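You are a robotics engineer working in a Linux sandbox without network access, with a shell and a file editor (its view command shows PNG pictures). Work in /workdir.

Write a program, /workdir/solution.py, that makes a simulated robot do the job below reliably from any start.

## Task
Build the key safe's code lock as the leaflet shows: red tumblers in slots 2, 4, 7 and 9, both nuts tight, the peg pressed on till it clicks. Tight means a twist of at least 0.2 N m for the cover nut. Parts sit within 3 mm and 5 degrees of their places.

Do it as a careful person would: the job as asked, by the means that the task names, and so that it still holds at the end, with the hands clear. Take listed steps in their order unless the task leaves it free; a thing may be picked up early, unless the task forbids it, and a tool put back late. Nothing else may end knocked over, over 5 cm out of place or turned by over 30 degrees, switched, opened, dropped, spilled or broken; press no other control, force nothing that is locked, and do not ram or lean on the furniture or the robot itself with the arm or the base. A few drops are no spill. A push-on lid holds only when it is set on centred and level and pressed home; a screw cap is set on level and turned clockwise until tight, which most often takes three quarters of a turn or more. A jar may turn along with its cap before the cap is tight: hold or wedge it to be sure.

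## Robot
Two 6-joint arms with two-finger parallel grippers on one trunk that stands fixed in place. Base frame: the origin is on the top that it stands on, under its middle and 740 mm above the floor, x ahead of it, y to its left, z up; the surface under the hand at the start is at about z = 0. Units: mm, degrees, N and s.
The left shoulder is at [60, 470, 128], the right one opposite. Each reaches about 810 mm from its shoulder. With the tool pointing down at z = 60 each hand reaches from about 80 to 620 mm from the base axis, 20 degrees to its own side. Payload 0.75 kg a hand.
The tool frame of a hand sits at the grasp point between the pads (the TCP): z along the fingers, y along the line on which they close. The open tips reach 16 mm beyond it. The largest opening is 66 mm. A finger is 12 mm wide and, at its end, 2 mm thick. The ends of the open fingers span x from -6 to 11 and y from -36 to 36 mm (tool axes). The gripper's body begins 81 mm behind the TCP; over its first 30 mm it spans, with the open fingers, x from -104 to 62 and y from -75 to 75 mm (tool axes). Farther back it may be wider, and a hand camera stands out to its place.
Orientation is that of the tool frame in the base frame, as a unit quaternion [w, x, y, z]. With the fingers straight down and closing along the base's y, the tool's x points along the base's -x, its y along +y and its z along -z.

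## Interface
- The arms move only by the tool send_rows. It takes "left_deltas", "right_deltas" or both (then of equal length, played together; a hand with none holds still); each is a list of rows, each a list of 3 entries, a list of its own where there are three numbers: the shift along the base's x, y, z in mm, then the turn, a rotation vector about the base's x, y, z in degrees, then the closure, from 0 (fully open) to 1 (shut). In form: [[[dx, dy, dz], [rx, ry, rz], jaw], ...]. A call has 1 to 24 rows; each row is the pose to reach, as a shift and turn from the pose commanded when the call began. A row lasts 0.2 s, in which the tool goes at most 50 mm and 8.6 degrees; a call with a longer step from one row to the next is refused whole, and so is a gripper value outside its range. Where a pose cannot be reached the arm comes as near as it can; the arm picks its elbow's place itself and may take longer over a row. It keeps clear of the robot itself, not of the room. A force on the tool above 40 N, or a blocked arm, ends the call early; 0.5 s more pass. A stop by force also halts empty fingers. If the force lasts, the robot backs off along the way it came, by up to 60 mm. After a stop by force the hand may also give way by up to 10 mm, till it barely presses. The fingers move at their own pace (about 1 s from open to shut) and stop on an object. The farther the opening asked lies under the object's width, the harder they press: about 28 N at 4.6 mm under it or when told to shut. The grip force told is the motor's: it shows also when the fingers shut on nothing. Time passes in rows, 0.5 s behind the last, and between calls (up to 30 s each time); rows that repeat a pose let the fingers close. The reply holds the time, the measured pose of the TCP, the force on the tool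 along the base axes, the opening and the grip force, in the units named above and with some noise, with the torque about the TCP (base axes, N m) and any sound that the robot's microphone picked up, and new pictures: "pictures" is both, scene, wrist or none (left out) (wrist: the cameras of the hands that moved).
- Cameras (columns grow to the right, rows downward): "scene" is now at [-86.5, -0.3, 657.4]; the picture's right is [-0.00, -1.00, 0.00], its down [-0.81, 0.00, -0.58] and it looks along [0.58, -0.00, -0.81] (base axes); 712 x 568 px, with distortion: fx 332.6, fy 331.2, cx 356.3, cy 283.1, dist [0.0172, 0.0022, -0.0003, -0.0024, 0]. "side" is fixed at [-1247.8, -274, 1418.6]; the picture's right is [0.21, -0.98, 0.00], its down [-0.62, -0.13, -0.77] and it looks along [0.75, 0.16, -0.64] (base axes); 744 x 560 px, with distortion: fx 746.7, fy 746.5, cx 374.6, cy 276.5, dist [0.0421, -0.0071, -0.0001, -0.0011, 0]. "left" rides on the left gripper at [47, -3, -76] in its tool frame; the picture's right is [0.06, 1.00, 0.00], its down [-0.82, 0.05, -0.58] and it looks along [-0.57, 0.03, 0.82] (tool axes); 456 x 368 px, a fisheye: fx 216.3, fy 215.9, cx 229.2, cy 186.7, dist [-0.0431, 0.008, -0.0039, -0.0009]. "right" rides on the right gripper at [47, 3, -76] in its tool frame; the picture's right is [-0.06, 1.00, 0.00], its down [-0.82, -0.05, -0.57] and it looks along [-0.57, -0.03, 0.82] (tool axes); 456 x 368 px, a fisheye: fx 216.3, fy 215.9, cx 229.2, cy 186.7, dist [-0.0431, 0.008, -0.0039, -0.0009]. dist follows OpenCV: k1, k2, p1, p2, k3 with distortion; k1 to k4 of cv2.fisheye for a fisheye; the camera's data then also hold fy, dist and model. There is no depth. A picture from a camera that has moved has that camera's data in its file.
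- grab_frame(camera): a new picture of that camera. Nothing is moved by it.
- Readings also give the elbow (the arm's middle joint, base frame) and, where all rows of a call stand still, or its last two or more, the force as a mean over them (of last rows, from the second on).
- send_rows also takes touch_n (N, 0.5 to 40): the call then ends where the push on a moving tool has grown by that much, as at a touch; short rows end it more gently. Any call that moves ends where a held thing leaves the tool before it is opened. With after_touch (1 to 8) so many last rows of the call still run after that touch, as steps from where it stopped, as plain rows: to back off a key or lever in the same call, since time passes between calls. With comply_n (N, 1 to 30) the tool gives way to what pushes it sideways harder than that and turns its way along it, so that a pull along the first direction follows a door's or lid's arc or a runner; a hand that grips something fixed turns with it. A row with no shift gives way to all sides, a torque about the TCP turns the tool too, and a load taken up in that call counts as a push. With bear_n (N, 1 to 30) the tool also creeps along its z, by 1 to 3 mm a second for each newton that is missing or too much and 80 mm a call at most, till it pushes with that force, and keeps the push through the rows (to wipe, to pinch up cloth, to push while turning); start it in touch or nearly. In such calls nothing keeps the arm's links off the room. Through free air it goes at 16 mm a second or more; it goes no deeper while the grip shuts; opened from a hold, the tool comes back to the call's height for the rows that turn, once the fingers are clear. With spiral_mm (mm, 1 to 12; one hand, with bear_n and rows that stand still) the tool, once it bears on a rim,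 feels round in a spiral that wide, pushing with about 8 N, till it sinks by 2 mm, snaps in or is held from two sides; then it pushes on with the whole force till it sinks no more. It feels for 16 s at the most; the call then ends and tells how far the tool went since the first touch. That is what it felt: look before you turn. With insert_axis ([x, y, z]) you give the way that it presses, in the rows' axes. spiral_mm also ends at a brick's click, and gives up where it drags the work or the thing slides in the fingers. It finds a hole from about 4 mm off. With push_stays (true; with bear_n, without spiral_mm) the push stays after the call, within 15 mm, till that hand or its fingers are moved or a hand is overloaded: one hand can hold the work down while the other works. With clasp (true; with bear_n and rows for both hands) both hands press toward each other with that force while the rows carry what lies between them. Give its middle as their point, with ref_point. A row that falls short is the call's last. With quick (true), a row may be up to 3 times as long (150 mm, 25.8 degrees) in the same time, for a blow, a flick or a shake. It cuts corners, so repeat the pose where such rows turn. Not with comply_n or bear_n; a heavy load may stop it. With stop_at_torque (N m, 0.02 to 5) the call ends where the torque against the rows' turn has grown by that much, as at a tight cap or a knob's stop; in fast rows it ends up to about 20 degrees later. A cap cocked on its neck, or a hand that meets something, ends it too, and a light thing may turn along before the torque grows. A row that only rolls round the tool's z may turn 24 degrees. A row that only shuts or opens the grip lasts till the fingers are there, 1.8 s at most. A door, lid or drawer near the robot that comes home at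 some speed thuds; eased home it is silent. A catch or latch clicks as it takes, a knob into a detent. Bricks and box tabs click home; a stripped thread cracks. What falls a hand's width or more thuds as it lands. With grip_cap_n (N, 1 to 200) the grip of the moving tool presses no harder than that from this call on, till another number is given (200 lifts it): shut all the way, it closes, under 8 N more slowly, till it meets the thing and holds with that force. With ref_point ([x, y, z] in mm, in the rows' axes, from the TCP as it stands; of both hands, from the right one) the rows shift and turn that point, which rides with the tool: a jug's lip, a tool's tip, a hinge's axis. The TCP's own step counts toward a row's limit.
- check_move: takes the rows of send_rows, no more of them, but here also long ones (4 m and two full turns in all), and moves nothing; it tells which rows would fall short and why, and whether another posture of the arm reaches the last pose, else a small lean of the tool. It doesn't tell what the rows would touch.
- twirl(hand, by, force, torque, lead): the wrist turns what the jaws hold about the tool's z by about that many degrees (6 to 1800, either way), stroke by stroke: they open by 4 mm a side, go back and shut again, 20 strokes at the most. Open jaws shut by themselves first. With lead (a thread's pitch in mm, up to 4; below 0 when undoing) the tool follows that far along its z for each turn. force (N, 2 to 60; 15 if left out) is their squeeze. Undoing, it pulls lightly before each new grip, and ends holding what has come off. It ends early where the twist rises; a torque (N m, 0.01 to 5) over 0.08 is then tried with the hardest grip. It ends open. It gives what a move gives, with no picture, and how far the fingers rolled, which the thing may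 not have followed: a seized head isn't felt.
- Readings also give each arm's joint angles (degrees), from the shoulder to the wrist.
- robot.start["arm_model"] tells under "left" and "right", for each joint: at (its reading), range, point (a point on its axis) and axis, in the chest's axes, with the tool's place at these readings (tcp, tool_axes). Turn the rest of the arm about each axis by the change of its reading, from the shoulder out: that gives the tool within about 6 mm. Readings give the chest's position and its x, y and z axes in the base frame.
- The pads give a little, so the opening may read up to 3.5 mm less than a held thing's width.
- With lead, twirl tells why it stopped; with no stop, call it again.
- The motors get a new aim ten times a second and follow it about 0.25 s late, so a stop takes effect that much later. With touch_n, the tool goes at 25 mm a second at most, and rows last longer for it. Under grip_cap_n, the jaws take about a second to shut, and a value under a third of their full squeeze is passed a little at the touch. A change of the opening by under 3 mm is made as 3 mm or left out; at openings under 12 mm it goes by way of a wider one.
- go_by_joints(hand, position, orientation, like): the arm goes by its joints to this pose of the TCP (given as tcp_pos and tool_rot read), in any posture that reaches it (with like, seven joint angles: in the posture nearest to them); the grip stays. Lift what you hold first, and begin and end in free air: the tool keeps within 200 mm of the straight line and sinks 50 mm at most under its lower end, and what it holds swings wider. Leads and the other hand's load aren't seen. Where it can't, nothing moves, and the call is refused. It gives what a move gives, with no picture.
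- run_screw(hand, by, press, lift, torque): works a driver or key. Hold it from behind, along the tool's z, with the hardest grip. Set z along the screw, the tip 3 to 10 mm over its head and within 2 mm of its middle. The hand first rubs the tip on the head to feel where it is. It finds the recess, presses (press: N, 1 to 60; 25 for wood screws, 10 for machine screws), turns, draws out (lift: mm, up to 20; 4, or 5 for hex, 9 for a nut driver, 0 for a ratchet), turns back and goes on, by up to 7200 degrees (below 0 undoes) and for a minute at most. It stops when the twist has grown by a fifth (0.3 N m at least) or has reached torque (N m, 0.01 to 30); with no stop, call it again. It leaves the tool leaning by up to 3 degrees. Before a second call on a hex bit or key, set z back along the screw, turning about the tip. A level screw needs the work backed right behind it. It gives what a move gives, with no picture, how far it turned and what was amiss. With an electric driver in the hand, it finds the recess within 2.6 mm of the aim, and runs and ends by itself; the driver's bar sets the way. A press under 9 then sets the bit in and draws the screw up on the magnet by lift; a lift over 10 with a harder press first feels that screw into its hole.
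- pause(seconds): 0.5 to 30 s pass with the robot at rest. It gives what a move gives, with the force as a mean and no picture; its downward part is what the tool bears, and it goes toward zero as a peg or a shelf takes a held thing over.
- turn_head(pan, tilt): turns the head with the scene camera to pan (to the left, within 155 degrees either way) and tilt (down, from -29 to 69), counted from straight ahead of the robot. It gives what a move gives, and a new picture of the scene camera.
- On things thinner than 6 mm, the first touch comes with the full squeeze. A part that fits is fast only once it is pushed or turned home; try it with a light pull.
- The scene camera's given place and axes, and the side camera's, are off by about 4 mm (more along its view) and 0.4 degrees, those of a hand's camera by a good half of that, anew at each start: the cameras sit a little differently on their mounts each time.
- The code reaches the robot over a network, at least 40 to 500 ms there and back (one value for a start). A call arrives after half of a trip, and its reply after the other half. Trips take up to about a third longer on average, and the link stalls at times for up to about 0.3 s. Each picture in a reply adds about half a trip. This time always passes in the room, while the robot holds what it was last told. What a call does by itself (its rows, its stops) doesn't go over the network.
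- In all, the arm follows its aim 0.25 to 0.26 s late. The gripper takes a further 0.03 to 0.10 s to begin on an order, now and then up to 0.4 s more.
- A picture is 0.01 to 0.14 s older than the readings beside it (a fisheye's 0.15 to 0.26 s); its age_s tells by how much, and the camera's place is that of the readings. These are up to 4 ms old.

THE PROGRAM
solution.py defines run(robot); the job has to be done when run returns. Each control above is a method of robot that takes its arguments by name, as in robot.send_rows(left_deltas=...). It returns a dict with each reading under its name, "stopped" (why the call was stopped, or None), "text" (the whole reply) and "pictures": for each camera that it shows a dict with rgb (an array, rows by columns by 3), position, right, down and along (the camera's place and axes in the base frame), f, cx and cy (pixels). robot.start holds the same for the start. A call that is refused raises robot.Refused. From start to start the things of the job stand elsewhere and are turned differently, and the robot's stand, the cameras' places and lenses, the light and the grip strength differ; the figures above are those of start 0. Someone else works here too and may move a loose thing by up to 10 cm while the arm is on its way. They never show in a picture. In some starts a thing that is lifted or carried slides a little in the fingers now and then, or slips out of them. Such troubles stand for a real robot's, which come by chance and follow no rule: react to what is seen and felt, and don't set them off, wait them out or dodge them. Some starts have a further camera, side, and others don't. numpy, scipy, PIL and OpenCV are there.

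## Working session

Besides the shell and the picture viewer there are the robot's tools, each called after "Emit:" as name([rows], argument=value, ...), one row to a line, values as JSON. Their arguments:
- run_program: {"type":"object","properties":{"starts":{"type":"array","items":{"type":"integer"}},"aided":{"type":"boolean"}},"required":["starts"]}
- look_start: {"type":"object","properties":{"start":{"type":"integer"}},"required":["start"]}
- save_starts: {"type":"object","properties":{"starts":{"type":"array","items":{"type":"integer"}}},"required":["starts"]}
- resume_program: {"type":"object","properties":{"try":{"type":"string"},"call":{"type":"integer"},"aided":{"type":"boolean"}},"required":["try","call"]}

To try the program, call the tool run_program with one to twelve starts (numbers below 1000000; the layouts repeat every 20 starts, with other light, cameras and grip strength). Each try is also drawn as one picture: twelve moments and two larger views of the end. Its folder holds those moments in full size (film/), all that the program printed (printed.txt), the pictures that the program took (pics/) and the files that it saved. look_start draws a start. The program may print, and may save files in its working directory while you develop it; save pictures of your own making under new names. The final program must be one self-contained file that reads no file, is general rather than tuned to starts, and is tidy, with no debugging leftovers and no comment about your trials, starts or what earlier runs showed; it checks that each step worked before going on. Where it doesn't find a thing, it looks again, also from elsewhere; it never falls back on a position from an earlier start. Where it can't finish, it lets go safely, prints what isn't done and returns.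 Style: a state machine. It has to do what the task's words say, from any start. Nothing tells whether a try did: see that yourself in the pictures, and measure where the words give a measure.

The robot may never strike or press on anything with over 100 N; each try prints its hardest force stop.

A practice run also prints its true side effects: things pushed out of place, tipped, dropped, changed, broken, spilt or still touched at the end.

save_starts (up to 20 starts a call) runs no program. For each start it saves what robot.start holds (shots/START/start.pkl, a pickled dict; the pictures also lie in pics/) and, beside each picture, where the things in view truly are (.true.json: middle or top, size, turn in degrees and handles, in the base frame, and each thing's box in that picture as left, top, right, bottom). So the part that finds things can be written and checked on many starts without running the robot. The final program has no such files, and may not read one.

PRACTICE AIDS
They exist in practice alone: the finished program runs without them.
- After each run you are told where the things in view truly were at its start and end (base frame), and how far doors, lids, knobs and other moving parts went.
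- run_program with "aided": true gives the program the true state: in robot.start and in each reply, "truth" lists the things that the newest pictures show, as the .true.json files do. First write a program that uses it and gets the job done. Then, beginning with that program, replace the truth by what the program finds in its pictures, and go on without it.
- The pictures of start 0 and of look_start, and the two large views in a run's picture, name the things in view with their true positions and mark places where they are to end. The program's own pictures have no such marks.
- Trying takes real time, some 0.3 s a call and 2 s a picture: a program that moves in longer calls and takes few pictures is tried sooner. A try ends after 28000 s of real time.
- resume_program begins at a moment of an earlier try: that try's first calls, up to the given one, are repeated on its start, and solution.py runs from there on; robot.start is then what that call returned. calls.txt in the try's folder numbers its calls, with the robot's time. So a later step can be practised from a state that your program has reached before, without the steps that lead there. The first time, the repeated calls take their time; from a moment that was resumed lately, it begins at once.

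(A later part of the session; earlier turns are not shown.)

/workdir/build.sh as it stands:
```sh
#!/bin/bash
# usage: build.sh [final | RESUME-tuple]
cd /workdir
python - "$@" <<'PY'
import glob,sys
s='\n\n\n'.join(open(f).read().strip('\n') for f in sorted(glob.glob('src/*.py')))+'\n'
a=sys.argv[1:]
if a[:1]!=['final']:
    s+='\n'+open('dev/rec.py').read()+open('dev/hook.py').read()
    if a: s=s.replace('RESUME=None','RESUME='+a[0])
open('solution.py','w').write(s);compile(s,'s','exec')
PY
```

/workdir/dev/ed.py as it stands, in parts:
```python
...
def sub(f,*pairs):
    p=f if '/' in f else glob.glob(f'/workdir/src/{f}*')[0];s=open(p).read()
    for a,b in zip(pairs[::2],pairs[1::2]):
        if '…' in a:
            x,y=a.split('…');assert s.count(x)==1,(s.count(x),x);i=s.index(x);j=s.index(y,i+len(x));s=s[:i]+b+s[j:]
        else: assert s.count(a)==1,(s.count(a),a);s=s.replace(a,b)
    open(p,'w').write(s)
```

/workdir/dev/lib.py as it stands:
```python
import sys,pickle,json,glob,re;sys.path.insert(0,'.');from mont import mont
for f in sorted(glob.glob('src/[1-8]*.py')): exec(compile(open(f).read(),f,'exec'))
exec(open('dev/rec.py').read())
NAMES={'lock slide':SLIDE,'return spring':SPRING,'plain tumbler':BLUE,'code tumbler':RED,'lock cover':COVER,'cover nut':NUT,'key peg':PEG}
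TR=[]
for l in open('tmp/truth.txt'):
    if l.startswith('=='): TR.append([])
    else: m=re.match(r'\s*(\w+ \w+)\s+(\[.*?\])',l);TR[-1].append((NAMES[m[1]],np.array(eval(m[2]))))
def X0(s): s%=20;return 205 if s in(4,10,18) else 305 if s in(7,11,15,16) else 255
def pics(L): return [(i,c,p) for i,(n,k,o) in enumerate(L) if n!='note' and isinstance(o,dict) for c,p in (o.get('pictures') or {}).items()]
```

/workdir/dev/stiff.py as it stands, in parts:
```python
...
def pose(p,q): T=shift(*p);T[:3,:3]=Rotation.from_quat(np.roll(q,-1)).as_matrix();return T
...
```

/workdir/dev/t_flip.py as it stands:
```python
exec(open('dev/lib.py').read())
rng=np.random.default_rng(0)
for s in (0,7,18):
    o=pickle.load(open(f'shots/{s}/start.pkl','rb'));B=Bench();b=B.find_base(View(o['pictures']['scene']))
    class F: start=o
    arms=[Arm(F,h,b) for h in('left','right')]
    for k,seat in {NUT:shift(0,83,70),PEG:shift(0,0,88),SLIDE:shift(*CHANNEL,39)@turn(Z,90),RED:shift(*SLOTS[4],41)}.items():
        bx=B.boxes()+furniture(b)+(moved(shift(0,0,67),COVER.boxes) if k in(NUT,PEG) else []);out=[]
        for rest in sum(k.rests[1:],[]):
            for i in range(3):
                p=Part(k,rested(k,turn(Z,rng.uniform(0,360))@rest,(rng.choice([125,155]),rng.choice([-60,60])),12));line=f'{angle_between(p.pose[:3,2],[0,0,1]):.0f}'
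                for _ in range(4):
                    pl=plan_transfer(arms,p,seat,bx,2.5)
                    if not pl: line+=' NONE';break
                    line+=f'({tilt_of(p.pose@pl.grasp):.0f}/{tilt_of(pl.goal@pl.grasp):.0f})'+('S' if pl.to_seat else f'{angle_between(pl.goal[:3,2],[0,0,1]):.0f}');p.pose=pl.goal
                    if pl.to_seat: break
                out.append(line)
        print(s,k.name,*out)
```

```bash
cd /workdir; cat dev/t_flip2.py; cat dev/ed.py; cat dev/hook.py; cat dev/sum.sh; cat dev/t.sh; time python dev/t_flip.py
```

```text
exec(open('dev/lib.py').read())
o=pickle.load(open(f'shots/7/start.pkl','rb'));B=Bench();b=B.find_base(View(o['pictures']['scene']))
class F: start=o
arms=[Arm(F,h,b) for h in('left','right')];bx=B.boxes()+furniture(b);k=RED
for x in(125,155):
  for yaw in range(0,180,30):
    p=Part(k,rested(k,turn(Z,yaw)@ON_SIDE,(x,60),12));s=[]
    for a in arms:
        P=[t for t in picks(a,p,bx,2.5) if t.width==14];T=np.array([tilt_of(p.pose@t.grasp) for t in P]);c=complete(P,*spots_for(p,[UPRIGHT],bx),bx,.7);s.append((len(P),round(T.max()) if len(P) else 0,c and round(float(c.cost),1)))
    print(x,p.pose[:2,2],s)
import glob
def sub(f,*pairs):
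    p=f if '/' in f else glob.glob(f'/workdir/src/{f}*')[0];s=open(p).read()
    for a,b in zip(pairs[::2],pairs[1::2]):
        if '…' in a:
            x,y=a.split('…');assert s.count(x)==1,(s.count(x),x);i=s.index(x);j=s.index(y,i+len(x));s=s[:i]+b+s[j:]
        else: assert s.count(a)==1,(s.count(a),a);s=s.replace(a,b)
    open(p,'w').write(s)
_N={'lock slide':SLIDE,'return spring':SPRING,'plain tumbler':BLUE,'code tumbler':RED,'lock cover':COVER,'cover nut':NUT,'key peg':PEG}
class _P(pickle.Pickler):
    def persistent_id(s,o):
        if isinstance(o,Kind): return o.name
        if isinstance(o,Rec): return 'robot'
class _U(pickle.Unpickler):
    def persistent_load(s,n): return s.robot if n=='robot' else [k for k in KINDS if k.name==n][0]
def _snap(job):
    parts=list({id(p):p for p in job.bench.parts+[job.part]+[s.part for s in job.steps]+job.blanks if p}.values())
    ix=lambda p:None if p is None else [id(x) for x in parts].index(id(p))
    t=job.transfer
    return dict(parts=[{**vars(p),'kind':p.kind.name} for p in parts],bench={**vars(job.bench),'parts':[ix(p) for p in job.bench.parts]},
      steps=[(ix(s.part),s.done,s.attempts) for s in job.steps],arms=[{k:v for k,v in vars(a).items() if k not in('robot','reply','picture')} for a in job.arms],
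      part=ix(job.part),blanks=[ix(p) for p in job.blanks],transfer=t and {**vars(t),'arm':job.arms.index(t.arm),'part':None},
      rest={k:v for k,v in vars(job).items() if k not in('robot','bench','steps','arms','part','blanks','transfer')})
def _restore(job,d,reply=None):
    parts=[Part(**{**p,'kind':[k for k in KINDS if k.name==p['kind']][0]}) for p in d['parts']];g=lambda i:None if i is None else parts[i]
    vars(job.bench).update(d['bench']);job.bench.parts=[g(i) for i in d['bench']['parts']]
    for s,(p,dn,at) in zip(job.steps,d['steps']): s.part,s.done,s.attempts=g(p),dn,at
    job.arms=[]
    for a in d['arms']:
        arm=Arm.__new__(Arm);vars(arm).update(a);arm.robot=job.robot;arm.reply=reply;arm.picture=None;job.arms.append(arm)
    job.part=g(d['part']);job.blanks=[g(i) for i in d['blanks']];vars(job).update(d['rest'])
    t=d['transfer'];job.transfer=t and Transfer(**{'origin':job.part.pose,**t,'arm':job.arms[t['arm']],'part':job.part})
RESUME=None
def run(robot):
    global refine,print
    import builtins
    R=Rec(robot,RESUME);job=Job(R);F=open('trace.txt','w');T={'truth':[],'x0':None,'sc':[0,0]}
    def say(*a): builtins.print(*a,file=F,flush=True)
    print=lambda *a:say('!!',*a)
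    def truth(kind,c):
        tr=R.truth
        import os;s=int(os.getcwd().split('start')[1].split('_')[0])%20;T['x0']=np.array([205 if s in(4,10,18) else 305 if s in(7,11,15,16) else 255,0,0])
        m=[t for t in tr if _N.get(t['name']) is kind]
        if not m or T['x0'] is None: return ''
        t=min(m,key=lambda t:norm(t['centre']-T['x0']-c));return f"err{(c-(t['centre']-T['x0'])).round(1)} tt{t['tilt']}"
    f1=lambda x:np.round(x,1)
    def wrap(cls,name,after=None,before=None):
        f=getattr(cls,name)
        def g(s,*a,**k):
            if before: before(s,*a)
            r=f(s,*a,**k)
            if after: after(s,r,*a)
            return r
        setattr(cls,name,g)
    if RESUME:
        def wake(s):
            d=[o for n,k,o in load('/workdir/runs/'+RESUME[0]) if n=='note' and k=='state' and o['n']==RESUME[1]][0]
            _restore(s,d['snap'],robot.start);T['x0']=d['x0'];return State[RESUME[2] if len(RESUME)>2 else d['state']]
        Job.wake=wake
    for st in list(State)[:-1]:
        def before(s,st=st):
            R.note('state',state=st.name,n=R.n,snap=_snap(s),x0=T['x0']);t=s.transfer
            x=''
            if eval(open('/workdir/dev/stop.txt').read(),dict(t=R.clock,job=s,state=st.name)): raise KeyboardInterrupt
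            if st is State.INSPECT: x=f'{s.part.kind.name} {f1(s.part.centre)}'
            if st is State.PICK: x=f'{t.arm.side} w{t.width} o{t.opening} c{t.cost:.1f} tilt {tilt_of(s.part.pose@t.grasp):.0f}/{tilt_of(t.goal@t.grasp):.0f} {"seat" if t.to_seat else "stage"} pad{f1(carry(t.grasp,PAD)[0])}'
            say(f'{st.name} #{R.n} t{R.clock:.0f} [{s.step.name if s.step else ""}]',x)
        wrap(Job,st.name.lower(),before=before)
    def looked(a,v,b):
        R.note('view',n=R.n,side=a.side,pose=v.pose,clear=np.packbits(v.clear),case=b.case,tool=a.tool());v.n=R.n
    wrap(Arm,'look',looked)
    def reg0(b,v,*a): T['g']=v.pose.copy()
    def reg(b,r,v,*a):
        d=gap(T['g'],v.pose);p=norm(carry(v.pose,[0,0,110])-carry(T['g'],[0,0,110]))
        if r is None or p>1.5: say(f'  reg #{R.n}','NONE' if r is None else f'{p:.1f} {f1(d)}')
    wrap(Bench,'register',reg,reg0)
    wrap(Job,'find_anew',lambda s,r,*a:[say(f'  found #{R.n} {p.kind.name} {f1(p.centre)} t{tilt_of(p.pose):.0f} s{p.score:.2f}',truth(p.kind,p.centre)) for p in r])
    r0=refine
    def refine(views,kind,pose,*a):
        import sys
        p,sc=r0(views,kind,pose,*a);who=sys._getframe(1).f_code.co_name
        if who!='match':
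            R.note('fit',who=who,views=[getattr(v,'n',0) for v in views],kind=kind.name,guess=pose,pose=p,score=sc);T.setdefault('sc',[]).append(sc)
            if who!='watch_load': say(f'  {who} #{R.n} d{f1(gap(pose,p))} s{sc:.2f}',truth(kind,p[:3,3]))
        return p,sc
    def watched(s,r):
        say(f'  load #{R.n} h{f1(gap(inv(s.transfer.grasp),s.held))} s{T["sc"][-2]:.2f}/{T["sc"][-1]:.2f} o{s.transfer.arm.opening} seat{f1(gap(s.seat_pose(),s.part.pose)[:3])}',truth(s.part.kind,s.part.centre))
    wrap(Job,'watch_load',watched)
    wrap(Job,'lower',lambda s,r,pose,a,b,c:say(f'  lower {"+" if r<b+2 else "-"} {f1(gap(s.seat_pose() if s.transfer.to_seat else pose,s.transfer.arm.tool()@s.held)[:3])} F{s.transfer.arm.reply[s.transfer.arm.side+"_contact_force"]}'))
    wrap(Arm,'push',lambda a,r,n:say(f'  push {n} tip{f1(carry(a.tool(),TIP)[0])} F{a.reply[a.side+"_contact_force"]} {extra(a.reply)}'))
    wrap(Arm,'roll',lambda a,r,n,*x:n!=-STROKE and say(f'  roll {n} {r} q{a.q[5]:.1f} M{a.reply[a.side+"_moment"][2]} o{a.opening}'))
    try: job.run()
    except KeyboardInterrupt: say('STOPPED')
    except Exception: say(traceback.format_exc());builtins.print(traceback.format_exc()[-500:])
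    builtins.print('done',sum(s.done for s in job.steps),'calls',R.n,'attempts',[s.attempts for s in job.steps])
for d in /workdir/runs/$1_*; do echo "== ${d##*/} $(grep -E '^[A-Z]+ #' $d/trace.txt | tail -1)"; grep -E 'lower|^PICK|^!!|^SEARCH|Error|^SET_DOWN|^SCREW|^TIGHTEN|^PRESS' $d/trace.txt | awk '/^PICK/{match($0,/\[[^]]*\]/);n=substr($0,RSTART+1,RLENGTH-2);sub(/tumbler /,"t",n);match($0,/\] [lr]/);printf " %s%s%s:",n,substr($0,RSTART+2,1),$2} /lower/{printf "%s", $2} /^SET_DOWN/{printf "v"} /^(SEARCH|SCREW|TIGHTEN|PRESS)/{printf " %s%s",$1,$2} /^!!|Error/{printf " {%s}",substr($0,4,70)}' | sed -E 's/(( \{[^}]*\})\2)\2+/\1.../g' | cut -c1-900; echo; done
t () 
{ 
    awk -v a=$2 -v b=$3 '{if(match($0,/#[0-9]+/)){n=substr($0,RSTART+1,RLENGTH-1)+0}} n>=a&&n<=b' runs/$1/trace.txt | cut -c1-140
}
0 nut 90(40/50)S 90(50/40)S 90(40/50)S 180(40/50)90(30/60)S 180(40/50)90(30/60)S 180(40/50)90(30/60)S
0 peg 94(34/60)S 94(34/60)S 94(24/70)S 180(40/46)94(24/70)S 180(40/46)94(24/70)S 180(40/46)94(24/70)S
0 slide 90(60/30)S 90(60/30)S 90(60/30)S 90(40/50)90(60/30)S 90(30/60)90(60/30)S 90(20/70)90(60/30)S
0 red tumbler 90(40/50)180(0/0)S 90(40/50)180(0/0)S 90(40/50)180(0/0)S 90(40/50)S 90(40/50)S 90(50/40)S
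7 nut 90(50/40)S 90(30/60)S 90(30/60)S 180(40/50)90(30/60)S 180(40/50)90(30/60)S 180(40/50)90(30/60)S
7 peg 94(6/6)94(24/70)S 94(6/6)94(24/70)S 94(6/6)94(24/70)S 180(40/46)94(24/70)S 180(40/46)94(24/70)S 180(40/46)94(24/70)S
7 slide 90(60/30)S 90(60/30)S 90(60/30)S 90(30/60)90(60/30)S 90(40/50)90(60/30)S 90(30/60)90(60/30)S
7 red tumbler 90(40/50)0(10/10)S 90(0/0)90(0/0)90(0/0)90(0/0)90 90(0/0)90(0/0)90(0/0)90(0/0)90 90(40/50)S 90(40/50)S 90(20/70)S
18 nut 90(42/50)S 90(30/60)S 90(50/40)S 180(40/50)90(30/60)S 180(40/50)90(30/60)S 180(40/50)90(30/60)S
18 peg 94(54/40)S 94(44/50)S 94(24/70)S 180(40/46)94(24/70)S 180(40/46)94(24/70)S 180(40/46)94(24/70)S
18 slide 90(60/30)S 90(50/40)180(0/0)S 90(60/30)S 90(40/50)90(60/30)S 90(30/60)90(60/30)S 90(40/50)90(60/30)S
18 red tumbler 90(30/60)0(0/0)S 90(0/0)90(0/0)90(0/0)90(0/0)90 90(30/60)0(0/0)S 90(40/50)S 90(40/50)S 90(50/40)S
real	0m43.504s
user	1m3.705s
sys	0m0.324s
```

```bash
cd /workdir; python - <<'E'
import sys;sys.path.insert(0,'dev')
from ed import sub
sub('60','''    A lying part is easiest to stand up when its top points toward the robot.
''','''    A lying part is easiest to stand up when its top points toward a shoulder; it is never laid the same way again.
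''','''            costs += list(cost[i] + 2 * turns[:, 0, 2])
''','''            costs += list(cost[i] + awkward)
''','''        for i in np.argsort(cost)[:min(8''','''        awkward = 3 * np.abs(turns[:, 0, 2] + 0.85) + 3 * (np.abs(turns[:, :2, 2] @ part.pose[:2, 2]) > 0.94)
        for i in np.argsort(cost)[:min(8''')
E
sed -i 's/for i in range(3):/for i in range(4):/' dev/t_flip.py; time python dev/t_flip.py
```

```text
0 nut 90(40/50)S 90(50/40)S 90(40/50)S 90(30/60)S 180(40/50)90(30/60)S 180(40/50)90(30/60)S 180(40/50)90(30/60)S 180(40/50)90(30/60)S
0 peg 94(24/70)S 94(24/70)S 94(44/50)S 94(34/60)S 180(40/46)94(24/70)S 180(40/46)94(24/70)S 180(40/46)94(24/70)S 180(40/46)94(24/70)S
0 slide 90(60/30)S 90(50/40)0(0/0)S 90(60/30)S 90(60/30)S 90(30/60)90(60/30)S 90(30/60)90(60/30)S 90(30/60)90(60/30)S 90(40/50)90(60/30)S
0 red tumbler 90(40/50)0(0/0)S 90(0/0)90(30/60)0(0/0)S 90(30/60)0(0/0)S 90(30/60)180(0/0)S 90(20/70)S 90(50/40)S 90(40/50)S 90(40/50)S
7 nut 90(33/60)S 90(10/10)90(30/60)S 90(10/10)90(30/60)S 90(30/60)S 180(40/50)90(30/60)S 180(40/50)90(30/60)S 180(40/50)90(30/60)S 180(40/50)90(30/60)S
7 peg 94(24/70)S 94(44/50)S 94(54/40)S 94(34/60)S 180(40/46)94(24/70)S 180(40/46)94(24/70)S 180(40/46)94(24/70)S 180(40/46)94(24/70)S
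7 slide 90(60/30)S 90(60/30)S 90(60/30)S 90(60/30)S 90(40/50)90(60/30)S 90(30/60)90(60/30)S 90(40/50)90(60/30)S 90(40/50)90(60/30)S
7 red tumbler 90(30/60)0(10/10)S 90(0/0)90(30/60)0(10/10)S 90(30/60)0(10/10)S 90(30/60)0(0/0)S 90(50/40)S 90(0/0)90(40/50)S 90(50/40)S 90(50/40)S
18 nut 90(30/60)S 90(30/60)S 90(30/60)S 90(30/60)S 180(40/50)90(30/60)S 180(40/50)90(30/60)S 180(40/50)90(30/60)S 180(40/50)90(30/60)S
18 peg 94(54/40)S 94(54/40)S 94(44/50)S 94(44/50)S 180(40/46)94(24/70)S 180(40/46)94(24/70)S 180(40/46)94(24/70)S 180(40/46)94(24/70)S
18 slide 90(60/30)S 90(60/30)S 90(60/30)S 90(60/30)S 90(20/70)90(60/30)S 90(30/60)90(60/30)S 90(30/60)90(60/30)S 90(20/70)90(60/30)S
18 red tumbler 90(30/60)0(0/0)S 90(40/50)180(0/0)S 90(30/60)0(0/0)S 90(30/60)180(0/0)S 90(50/40)S 90(40/50)S 90(40/50)S 90(40/50)S
real	0m46.180s
user	1m7.823s
sys	0m0.292s
```

```bash
cd /workdir; ./build.sh final; wc solution.py; awk 'length>120{print FILENAME": "FNR}' src/*; cat dev/stop.txt; cat dev/rec.py
```

```text
 1807 10735 88682 solution.py
t>2000
import pickle, time, traceback
np.set_printoptions(precision=2,suppress=True,linewidth=200,formatter={'float':lambda x:'%g'%round(x+0.0,2)})
def _pack(o):
    if not isinstance(o,dict) or not o.get('pictures'): return o
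    return {**o,'pictures':{c:{**p,'rgb':cv2.imencode('.png',np.asarray(p['rgb']),[16,1])[1]} for c,p in o['pictures'].items()}}
def unpack(p): return p if p['rgb'].ndim==3 else {**p,'rgb':cv2.imdecode(p['rgb'],1)}
class Rec:
    def __init__(s,r,resume=None): s.r=r;s.start=r.start;s.Refused=r.Refused;s.f=open('log.pkl','wb');s.n=resume[1] if resume else 0;s.clock=0;s.truth=r.start.get('truth') or [];s.dump('start',{},{**s.start,'n':s.n})
    def dump(s,n,k,o): pickle.dump((n,k,_pack(o)),s.f);s.f.flush()
    def note(s,tag,**k): s.dump('note',tag,k)
    def __getattr__(s,n):
        def f(**k):
            s.n+=1
            try: o=getattr(s.r,n)(**k)
            except s.Refused as e: s.dump(n,k,str(e));raise
            s.clock=o.get('clock',s.clock)
            if o.get('pictures'): s.truth=o.get('truth') or []
            s.dump(n,k,{**o,'n':s.n});return o
        return f
def extra(o):
    return ' | '.join(l for l in o['text'].split('\n') if not l.startswith(('clock','left_','right_','chest','head pan','left joints allow','right joints allow','stops so far','hardest press')))
def load(d):
    out=[];f=open(d+'/log.pkl','rb')
    while 1:
        try: out.append(pickle.load(f))
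        except Exception: return out
```

Emit:
run_program(starts=[40])

```text
start 40: the program ran to its end; ended at 983 s after 519 calls; force stops 0; side effects: none; picture: runs/033_start40/film.png
truly, at the start (base frame, mm): lock slide middle [416.0, -181.0, 24.0], turned -24.0 degrees; return spring middle [397.0, 124.0, 25.0], turned 28.0 degrees; plain tumbler middle [329.0, 371.0, 4.0], turned 177.0 degrees; code tumbler middle [342.0, 250.0, 26.0], turned 65.0 degrees; plain tumbler middle [163.0, 331.0, 26.0], turned -99.0 degrees; code tumbler middle [245.0, 275.0, 26.0], turned -170.0 degrees; plain tumbler middle [259.0, 185.0, 26.0], turned -20.0 degrees; plain tumbler middle [206.0, 121.0, 26.0], turned -105.0 degrees; code tumbler middle [274.0, 224.0, 26.0], turned 156.0 degrees; plain tumbler middle [111.0, 283.0, 7.0], turned 96.0 degrees; code tumbler middle [238.0, 141.0, 26.0], turned -153.0 degrees; plain tumbler middle [289.0, 342.0, 26.0], turned 131.0 degrees; lock cover middle [225.0, -235.0, 33.0], turned -90.0 degrees; cover nut middle [401.0, 56.0, 19.0], turned -105.0 degrees; cover nut middle [418.0, -287.0, 19.0], turned 5.0 degrees; key peg middle [324.0, -144.0, 21.0], turned -3.0 degrees
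truly, at the end (base frame, mm): lock slide middle [255.0, 11.0, 36.0], turned 90.0 degrees; return spring middle [255.0, -55.0, 37.0], turned 1.0 degrees; plain tumbler middle [227.0, -49.0, 38.0], turned -90.0 degrees; code tumbler middle [227.0, -24.0, 38.0], turned 90.0 degrees; plain tumbler middle [227.0, 50.0, 38.0], turned -90.0 degrees; code tumbler middle [227.0, 25.0, 38.0], turned -90.0 degrees; plain tumbler middle [283.0, 0.0, 38.0], turned 90.0 degrees; plain tumbler middle [283.0, 50.0, 38.0], turned -90.0 degrees; code tumbler middle [283.0, -25.0, 38.0], turned -89.0 degrees; plain tumbler middle [227.0, 0.0, 38.0], turned 90.0 degrees; code tumbler middle [283.0, 25.0, 38.0], turned -90.0 degrees; plain tumbler middle [283.0, -49.0, 38.0], turned 91.0 degrees; lock cover middle [255.0, 1.0, 66.0], turned -90.0 degrees; cover nut middle [255.0, 83.0, 64.0], turned -137.0 degrees; cover nut middle [255.0, -83.0, 64.0], turned 22.0 degrees; key peg middle [255.0, 1.0, 84.0], turned 162.0 degrees
the lock is built
```

View /workdir/runs/033_start40/film.png

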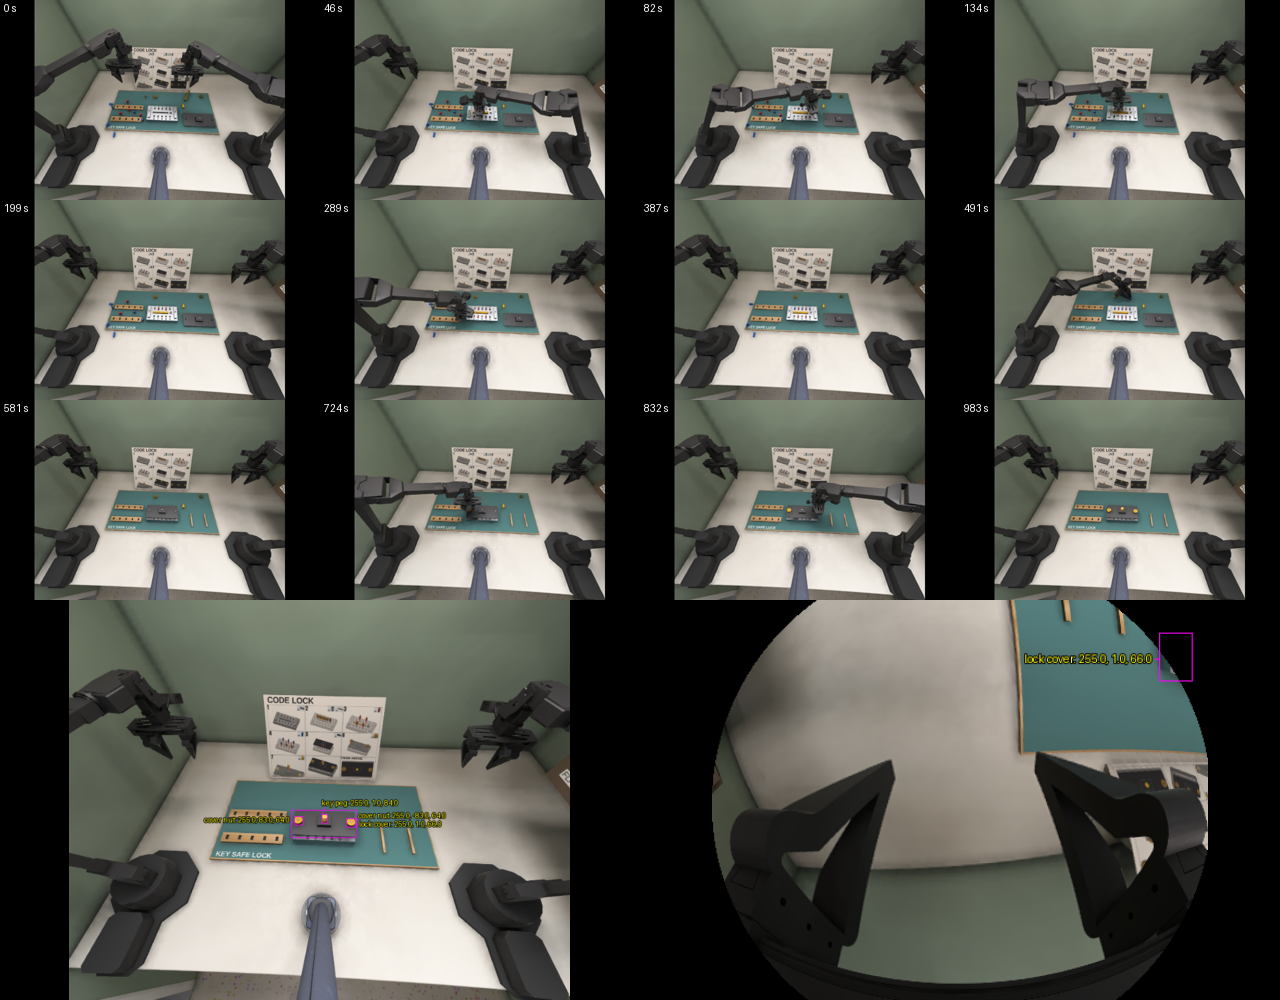

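```bash
cd /workdir; ls runs/033_start40; cat runs/033_start40/printed.txt; tail -60 runs/033_start40/calls.txt | cut -c1-200
```

```text
calls.txt
film
film.png
pics
printed.txt
solution.py
the lock is built
460 886.0 s send_rows
461 887.0 s send_rows
462 888.2 s send_rows
463 889.1 s send_rows
464 893.2 s send_rows
465 894.2 s send_rows
466 895.0 s go_by_joints
467 896.3 s send_rows
468 897.9 s send_rows
469 899.8 s send_rows
470 900.8 s send_rows
471 901.8 s send_rows
472 902.8 s send_rows
473 903.6 s send_rows
474 904.4 s send_rows
475 905.2 s send_rows
476 906.6 s send_rows
477 907.6 s send_rows
478 908.4 s send_rows
479 909.2 s send_rows
480 910.2 s send_rows
481 911.4 s send_rows
482 914.9 s send_rows
483 915.0 s grab_frame
484 918.2 s send_rows
485 920.9 s send_rows
486 925.0 s send_rows
487 927.0 s send_rows
488 928.4 s send_rows
489 929.9 s send_rows
490 935.1 s send_rows
491 936.5 s send_rows
492 937.7 s send_rows
493 938.8 s send_rows
494 939.6 s send_rows
495 940.6 s send_rows
496 941.7 s send_rows
497 943.0 s send_rows
498 944.1 s send_rows
499 944.9 s send_rows
500 946.0 s send_rows
501 947.0 s send_rows
502 947.9 s send_rows
503 948.9 s send_rows
504 949.7 s send_rows
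505 949.8 s grab_frame
506 951.4 s send_rows
507 952.6 s send_rows
508 956.5 s send_rows
509 960.8 s send_rows
510 965.5 s send_rows
511 969.1 s send_rows
512 972.7 s send_rows
513 974.3 s send_rows
514 975.6 s send_rows
515 976.4 s send_rows
516 977.2 s send_rows
517 978.3 s send_rows
518 979.5 s send_rows
519 982.9 s send_rows
```

```bash
cd /workdir; rm -rf old/src_033; cp -r src old/src_033; ./build.sh; df -h /workdir | tail -1
```

```text
/dev/vda        252G  2.4G   79G   3% /
```

Emit:
run_program(starts=[41,42,43,44,45,46])

```text
start 41: the program ran to its end; ended at 1208 s after 624 calls; force stops 0; side effects: none; picture: runs/034_start41/film.png
truly, at the start (base frame, mm): lock slide middle [382.0, 150.0, 24.0], turned 126.0 degrees; return spring middle [340.0, -45.0, 25.0], turned 21.0 degrees; plain tumbler middle [288.0, 382.0, 4.0], turned -82.0 degrees; code tumbler middle [423.0, 257.0, 26.0], turned 51.0 degrees; plain tumbler middle [199.0, 375.0, 4.0], turned -9.0 degrees; code tumbler middle [111.0, 170.0, 14.0], turned -52.0 degrees; plain tumbler middle [270.0, 272.0, 26.0], turned 91.0 degrees; plain tumbler middle [153.0, 255.0, 26.0], turned -63.0 degrees; code tumbler middle [348.0, 341.0, 26.0], turned -142.0 degrees; plain tumbler middle [146.0, 85.0, 26.0], turned -72.0 degrees; code tumbler middle [124.0, 1.0, 7.0], turned 80.0 degrees; plain tumbler middle [264.0, 303.0, 26.0], turned -88.0 degrees; lock cover middle [225.0, -235.0, 33.0], turned -90.0 degrees; cover nut middle [351.0, 72.0, 19.0], turned 105.0 degrees; cover nut middle [314.0, -276.0, 19.0], turned -16.0 degrees; key peg middle [362.0, -267.0, 21.0], turned 1.0 degrees
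truly, at the end (base frame, mm): lock cover middle [255.0, 0.0, 66.0], turned -90.0 degrees; cover nut middle [255.0, 83.0, 64.0], turned 93.0 degrees; cover nut middle [255.0, -83.0, 64.0], turned -3.0 degrees; key peg middle [255.0, 0.0, 85.0], turned 138.0 degrees; letter box door of flat 7 middle [212.0, -596.0, 267.0], turned to 0.0 degrees (shut 0.0, open 88.0); letter flap of flat 7 middle [212.0, -596.0, 300.0], turned to -0.0 degrees (shut 0.0, open 80.0); letter box lock of flat 7 middle [112.0, -610.0, 250.0], turned to 0.0 degrees (shut 0.0, open 90.0)
truly, parts that move: letter box door of flat 7 turns from 0 (shut) to 88 (open) degrees: 0 at the start, 0 to 0 on the way, 0 at the end; letter flap of flat 7 turns from 0 (shut) to 80 (open) degrees: -0 at the start, -0 to -0 on the way, -0 at the end; letter box lock of flat 7 turns from 0 (shut) to 90 (open) degrees: 0 at the start, 0 to 0 on the way, 0 at the end
done 16 calls 624 attempts [2, 4, 2, 4, 2, 2, 2, 2, 2, 2, 3, 3, 2, 2, 2, 2]

start 42: the program ran to its end; ended at 952 s after 495 calls; force stops 0; side effects: none; picture: runs/034_start42/film.png
truly, at the start (base frame, mm): lock slide middle [441.0, -54.0, 24.0], turned 72.0 degrees; return spring middle [373.0, 162.0, 25.0], turned -113.0 degrees; plain tumbler middle [259.0, 267.0, 26.0], turned -180.0 degrees; code tumbler middle [397.0, 239.0, 26.0], turned -178.0 degrees; plain tumbler middle [191.0, 344.0, 26.0], turned 134.0 degrees; code tumbler middle [142.0, 125.0, 26.0], turned 51.0 degrees; plain tumbler middle [324.0, 152.0, 26.0], turned -85.0 degrees; plain tumbler middle [173.0, 13.0, 26.0], turned -75.0 degrees; code tumbler middle [360.0, 227.0, 26.0], turned 21.0 degrees; plain tumbler middle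 [202.0, 119.0, 26.0], turned -4.0 degrees; code tumbler middle [162.0, 272.0, 26.0], turned -51.0 degrees; plain tumbler middle [348.0, 273.0, 26.0], turned 68.0 degrees; lock cover middle [225.0, -235.0, 33.0], turned -90.0 degrees; cover nut middle [336.0, 39.0, 19.0], turned 106.0 degrees; cover nut middle [390.0, -272.0, 19.0], turned -97.0 degrees; key peg middle [303.0, -125.0, 21.0], turned 2.0 degrees
truly, at the end (base frame, mm): lock slide middle [255.0, 10.0, 36.0], turned 90.0 degrees; return spring middle [255.0, -55.0, 37.0], turned -153.0 degrees; plain tumbler middle [227.0, 50.0, 38.0], turned -91.0 degrees; code tumbler middle [227.0, -25.0, 38.0], turned -90.0 degrees; plain tumbler middle [227.0, -51.0, 38.0], turned 90.0 degrees; code tumbler middle [283.0, 24.0, 38.0], turned 90.0 degrees; plain tumbler middle [282.0, -50.0, 38.0], turned -90.0 degrees; plain tumbler middle [283.0, 0.0, 38.0], turned -90.0 degrees; code tumbler middle [283.0, -25.0, 38.0], turned 90.0 degrees; plain tumbler middle [283.0, 50.0, 38.0], turned 90.0 degrees; code tumbler middle [227.0, 24.0, 38.0], turned 91.0 degrees; plain tumbler middle [227.0, -1.0, 38.0], turned 90.0 degrees; lock cover middle [255.0, -1.0, 66.0], turned -90.0 degrees; cover nut middle [255.0, 83.0, 64.0], turned 58.0 degrees; cover nut middle [255.0, -83.0, 64.0], turned -92.0 degrees; key peg middle [256.0, 0.0, 86.0], turned -16.0 degrees
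done 16 calls 495 attempts [2, 2, 2, 2, 2, 2, 2, 2, 2, 2, 2, 2, 2, 2, 3, 3]

start 43: the program ran to its end; ended at 1387 s after 591 calls; force stops 0; side effects: none; picture: runs/034_start43/film.png
truly, at the start (base frame, mm): lock slide middle [427.0, -22.0, 24.0], turned 51.0 degrees; return spring middle [393.0, -197.0, 25.0], turned -128.0 degrees; plain tumbler middle [341.0, 297.0, 26.0], turned 152.0 degrees; code tumbler middle [403.0, 380.0, 4.0], turned 7.0 degrees; plain tumbler middle [145.0, -62.0, 26.0], turned -93.0 degrees; code tumbler middle [169.0, 179.0, 26.0], turned 41.0 degrees; plain tumbler middle [323.0, 358.0, 14.0], turned 13.0 degrees; plain tumbler middle [122.0, 218.0, 4.0], turned -103.0 degrees; code tumbler middle [250.0, 216.0, 26.0], turned 58.0 degrees; plain tumbler middle [115.0, 14.0, 14.0], turned 159.0 degrees; code tumbler middle [154.0, 258.0, 26.0], turned 19.0 degrees; plain tumbler middle [252.0, 183.0, 26.0], turned -159.0 degrees; lock cover middle [225.0, -235.0, 33.0], turned -90.0 degrees; cover nut middle [410.0, -125.0, 19.0], turned -117.0 degrees; cover nut middle [381.0, -304.0, 19.0], turned 13.0 degrees; key peg middle [329.0, -360.0, 13.0], turned -103.0 degrees
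truly, at the end (base frame, mm): lock slide middle [255.0, 12.0, 36.0], turned 90.0 degrees; return spring middle [255.0, -55.0, 37.0], turned -119.0 degrees; plain tumbler middle [227.0, 0.0, 38.0], turned -90.0 degrees; plain tumbler middle [283.0, 0.0, 38.0], turned -90.0 degrees; plain tumbler middle [227.0, 50.0, 38.0], turned 91.0 degrees; plain tumbler middle [227.0, -50.0, 38.0], turned 91.0 degrees; code tumbler middle [283.0, -25.0, 38.0], turned 90.0 degrees; plain tumbler middle [283.0, -50.0, 38.0], turned 90.0 degrees; code tumbler middle [227.0, 25.0, 38.0], turned 91.0 degrees; plain tumbler middle [283.0, 50.0, 38.0], turned -90.0 degrees; lock cover middle [255.0, 1.0, 66.0], turned -90.0 degrees; cover nut middle [255.0, 83.0, 64.0], turned -106.0 degrees; cover nut middle [255.0, -83.0, 64.0], turned 37.0 degrees; key peg middle [255.0, 1.0, 85.0], turned 64.0 degrees; letter box door of flat 7 middle [212.0, -596.0, 267.0], turned to 0.0 degrees (shut 0.0, open 88.0); letter flap of flat 7 middle [212.0, -596.0, 300.0], turned to -0.0 degrees (shut 0.0, open 80.0)
truly, parts that move: letter box door of flat 7 turns from 0 (shut) to 88 (open) degrees: 0 at the start, 0 to 0 on the way, 0 at the end; letter flap of flat 7 turns from 0 (shut) to 80 (open) degrees: -0 at the start, -0 to -0 on the way, -0 at the end; letter box lock of flat 7 turns from 0 (shut) to 90 (open) degrees: 0 at the start, 0 to 0 on the way, 0 at the end
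done 16 calls 591 attempts [2, 2, 2, 2, 2, 2, 2, 2, 2, 2, 2, 3, 2, 2, 2, 4]

start 44: the program ran to its end; ended at 1086 s after 496 calls; force stops 0; side effects: none; picture: runs/034_start44/film.png
truly, at the start (base frame, mm): lock slide middle [298.0, -10.0, 24.0], turned -95.0 degrees; return spring middle [358.0, -178.0, 25.0], turned -21.0 degrees; plain tumbler middle [297.0, 308.0, 26.0], turned -54.0 degrees; code tumbler middle [217.0, 154.0, 26.0], turned 136.0 degrees; plain tumbler middle [77.0, 31.0, 14.0], turned 20.0 degrees; code tumbler middle [93.0, 197.0, 26.0], turned 117.0 degrees; plain tumbler middle [354.0, 258.0, 26.0], turned 24.0 degrees; plain tumbler middle [100.0, 162.0, 26.0], turned 143.0 degrees; code tumbler middle [300.0, 276.0, 26.0], turned 13.0 degrees; plain tumbler middle [81.0, 103.0, 14.0], turned 171.0 degrees; code tumbler middle [131.0, 96.0, 26.0], turned 143.0 degrees; plain tumbler middle [274.0, 221.0, 26.0], turned -85.0 degrees; lock cover middle [175.0, -235.0, 33.0], turned -90.0 degrees; cover nut middle [338.0, -8.0, 19.0], turned 29.0 degrees; cover nut middle [253.0, -339.0, 19.0], turned 29.0 degrees; key peg middle [348.0, -225.0, 21.0], turned -57.0 degrees
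truly, at the end (base frame, mm): lock slide middle [205.0, 11.0, 36.0], turned -90.0 degrees; return spring middle [205.0, -55.0, 37.0], turned 16.0 degrees; plain tumbler middle [177.0, -50.0, 38.0], turned -90.0 degrees; code tumbler middle [233.0, -25.0, 38.0], turned -90.0 degrees; code tumbler middle [177.0, 25.0, 38.0], turned -89.0 degrees; plain tumbler middle [177.0, 0.0, 38.0], turned 90.0 degrees; plain tumbler middle [233.0, -50.0, 38.0], turned -90.0 degrees; code tumbler middle [177.0, -26.0, 38.0], turned 90.0 degrees; plain tumbler middle [233.0, 0.0, 38.0], turned -90.0 degrees; code tumbler middle [233.0, 25.0, 38.0], turned -90.0 degrees; plain tumbler middle [177.0, 49.0, 38.0], turned -90.0 degrees; lock cover middle [205.0, -1.0, 66.0], turned -90.0 degrees; cover nut middle [205.0, 83.0, 64.0], turned -2.0 degrees; cover nut middle [205.0, -83.0, 64.0], turned 52.0 degrees; key peg middle [205.0, -1.0, 85.0], turned -165.0 degrees; letter box door of flat 7 middle [162.0, -596.0, 267.0], turned to 0.0 degrees (shut 0.0, open 88.0)
truly, parts that move: letter box door of flat 7 turns from 0 (shut) to 88 (open) degrees: 0 at the start, 0 to 0 on the way, 0 at the end
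done 16 calls 496 attempts [2, 2, 2, 2, 2, 2, 2, 2, 2, 2, 2, 2, 2, 2, 2, 3]

start 45: the program ran to its end; ended at 1001 s after 539 calls; force stops 0; side effects: none; picture: runs/034_start45/film.png
truly, at the start (base frame, mm): lock slide middle [382.0, -124.0, 24.0], turned -4.0 degrees; return spring middle [401.0, 156.0, 25.0], turned 91.0 degrees; plain tumbler middle [271.0, 306.0, 26.0], turned -7.0 degrees; code tumbler middle [266.0, 265.0, 26.0], turned 175.0 degrees; plain tumbler middle [179.0, -15.0, 26.0], turned 89.0 degrees; code tumbler middle [242.0, 120.0, 26.0], turned 120.0 degrees; plain tumbler middle [340.0, 341.0, 26.0], turned 51.0 degrees; plain tumbler middle [126.0, 209.0, 14.0], turned 169.0 degrees; code tumbler middle [324.0, 178.0, 26.0], turned 89.0 degrees; plain tumbler middle [112.0, 97.0, 7.0], turned -102.0 degrees; code tumbler middle [182.0, 347.0, 26.0], turned -53.0 degrees; plain tumbler middle [327.0, 133.0, 26.0], turned 118.0 degrees; lock cover middle [225.0, -235.0, 33.0], turned -90.0 degrees; cover nut middle [409.0, -204.0, 19.0], turned -154.0 degrees; cover nut middle [353.0, -337.0, 19.0], turned -121.0 degrees; key peg middle [403.0, -331.0, 21.0], turned -118.0 degrees
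truly, at the end (base frame, mm): lock slide middle [255.0, 11.0, 36.0], turned 90.0 degrees; return spring middle [255.0, -55.0, 37.0], turned 60.0 degrees; plain tumbler middle [227.0, 49.0, 38.0], turned 90.0 degrees; code tumbler middle [227.0, 25.0, 38.0], turned -90.0 degrees; plain tumbler middle [283.0, -1.0, 38.0], turned 90.0 degrees; code tumbler middle [283.0, 25.0, 38.0], turned 90.0 degrees; plain tumbler middle [227.0, -51.0, 38.0], turned 90.0 degrees; plain tumbler middle [283.0, -50.0, 38.0], turned -90.0 degrees; code tumbler middle [283.0, -25.0, 38.0], turned 90.0 degrees; plain tumbler middle [227.0, -1.0, 38.0], turned -90.0 degrees; code tumbler middle [227.0, -25.0, 38.0], turned 90.0 degrees; plain tumbler middle [283.0, 49.0, 38.0], turned 90.0 degrees; lock cover middle [255.0, 0.0, 66.0], turned -90.0 degrees; cover nut middle [255.0, 83.0, 64.0], turned -134.0 degrees; cover nut middle [255.0, -83.0, 64.0], turned -88.0 degrees; key peg middle [255.0, 0.0, 85.0], turned 163.0 degrees
done 16 calls 539 attempts [2, 2, 2, 2, 2, 2, 2, 2, 2, 2, 2, 2, 2, 2, 2, 2]

start 46: the program ran to its end; ended at 1213 s after 581 calls; force stops 1, the hardest at 40 N; side effects: none; picture: runs/034_start46/film.png
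truly, at the start (base frame, mm): lock slide middle [425.0, 142.0, 24.0], turned 66.0 degrees; return spring middle [348.0, 45.0, 25.0], turned -141.0 degrees; plain tumbler middle [293.0, 369.0, 4.0], turned 56.0 degrees; code tumbler middle [254.0, 294.0, 26.0], turned -113.0 degrees; plain tumbler middle [128.0, 198.0, 14.0], turned -72.0 degrees; code tumbler middle [121.0, 346.0, 4.0], turned 82.0 degrees; plain tumbler middle [327.0, 11.0, 26.0], turned -24.0 degrees; plain tumbler middle [233.0, 207.0, 26.0], turned -148.0 degrees; code tumbler middle [341.0, 247.0, 26.0], turned 84.0 degrees; plain tumbler middle [144.0, 14.0, 26.0], turned 11.0 degrees; code tumbler middle [146.0, 234.0, 26.0], turned -127.0 degrees; plain tumbler middle [370.0, 241.0, 26.0], turned -100.0 degrees; lock cover middle [225.0, -235.0, 33.0], turned -90.0 degrees; cover nut middle [421.0, -83.0, 19.0], turned 53.0 degrees; cover nut middle [347.0, -336.0, 19.0], turned 121.0 degrees; key peg middle [409.0, -222.0, 21.0], turned 45.0 degrees
truly, at the end (base frame, mm): lock slide middle [255.0, 11.0, 36.0], turned 90.0 degrees; return spring middle [255.0, -55.0, 37.0], turned -118.0 degrees; plain tumbler middle [227.0, 50.0, 38.0], turned 90.0 degrees; code tumbler middle [227.0, -25.0, 38.0], turned -91.0 degrees; plain tumbler middle [283.0, 50.0, 38.0], turned -90.0 degrees; plain tumbler middle [283.0, -50.0, 38.0], turned -91.0 degrees; code tumbler middle [226.0, 25.0, 38.0], turned 90.0 degrees; plain tumbler middle [283.0, 0.0, 38.0], turned 90.0 degrees; code tumbler middle [283.0, 25.0, 38.0], turned -90.0 degrees; plain tumbler middle [227.0, 0.0, 38.0], turned -89.0 degrees; lock cover middle [255.0, 0.0, 66.0], turned -90.0 degrees; cover nut middle [255.0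, 83.0, 64.0], turned 66.0 degrees; cover nut middle [255.0, -83.0, 64.0], turned 124.0 degrees; key peg middle [255.0, 0.0, 85.0], turned 136.0 degrees; letter box door of flat 7 middle [212.0, -596.0, 267.0], turned to 0.0 degrees (shut 0.0, open 88.0); letter flap of flat 7 middle [212.0, -596.0, 300.0], turned to -0.0 degrees (shut 0.0, open 80.0)
truly, parts that move: letter box door of flat 7 turns from 0 (shut) to 88 (open) degrees: 0 at the start, 0 to 0 on the way, 0 at the end; letter flap of flat 7 turns from 0 (shut) to 80 (open) degrees: -0 at the start, -0 to -0 on the way, -0 at the end
done 16 calls 581 attempts [2, 3, 2, 2, 2, 3, 2, 2, 2, 2, 2, 3, 2, 2, 2, 4]
```

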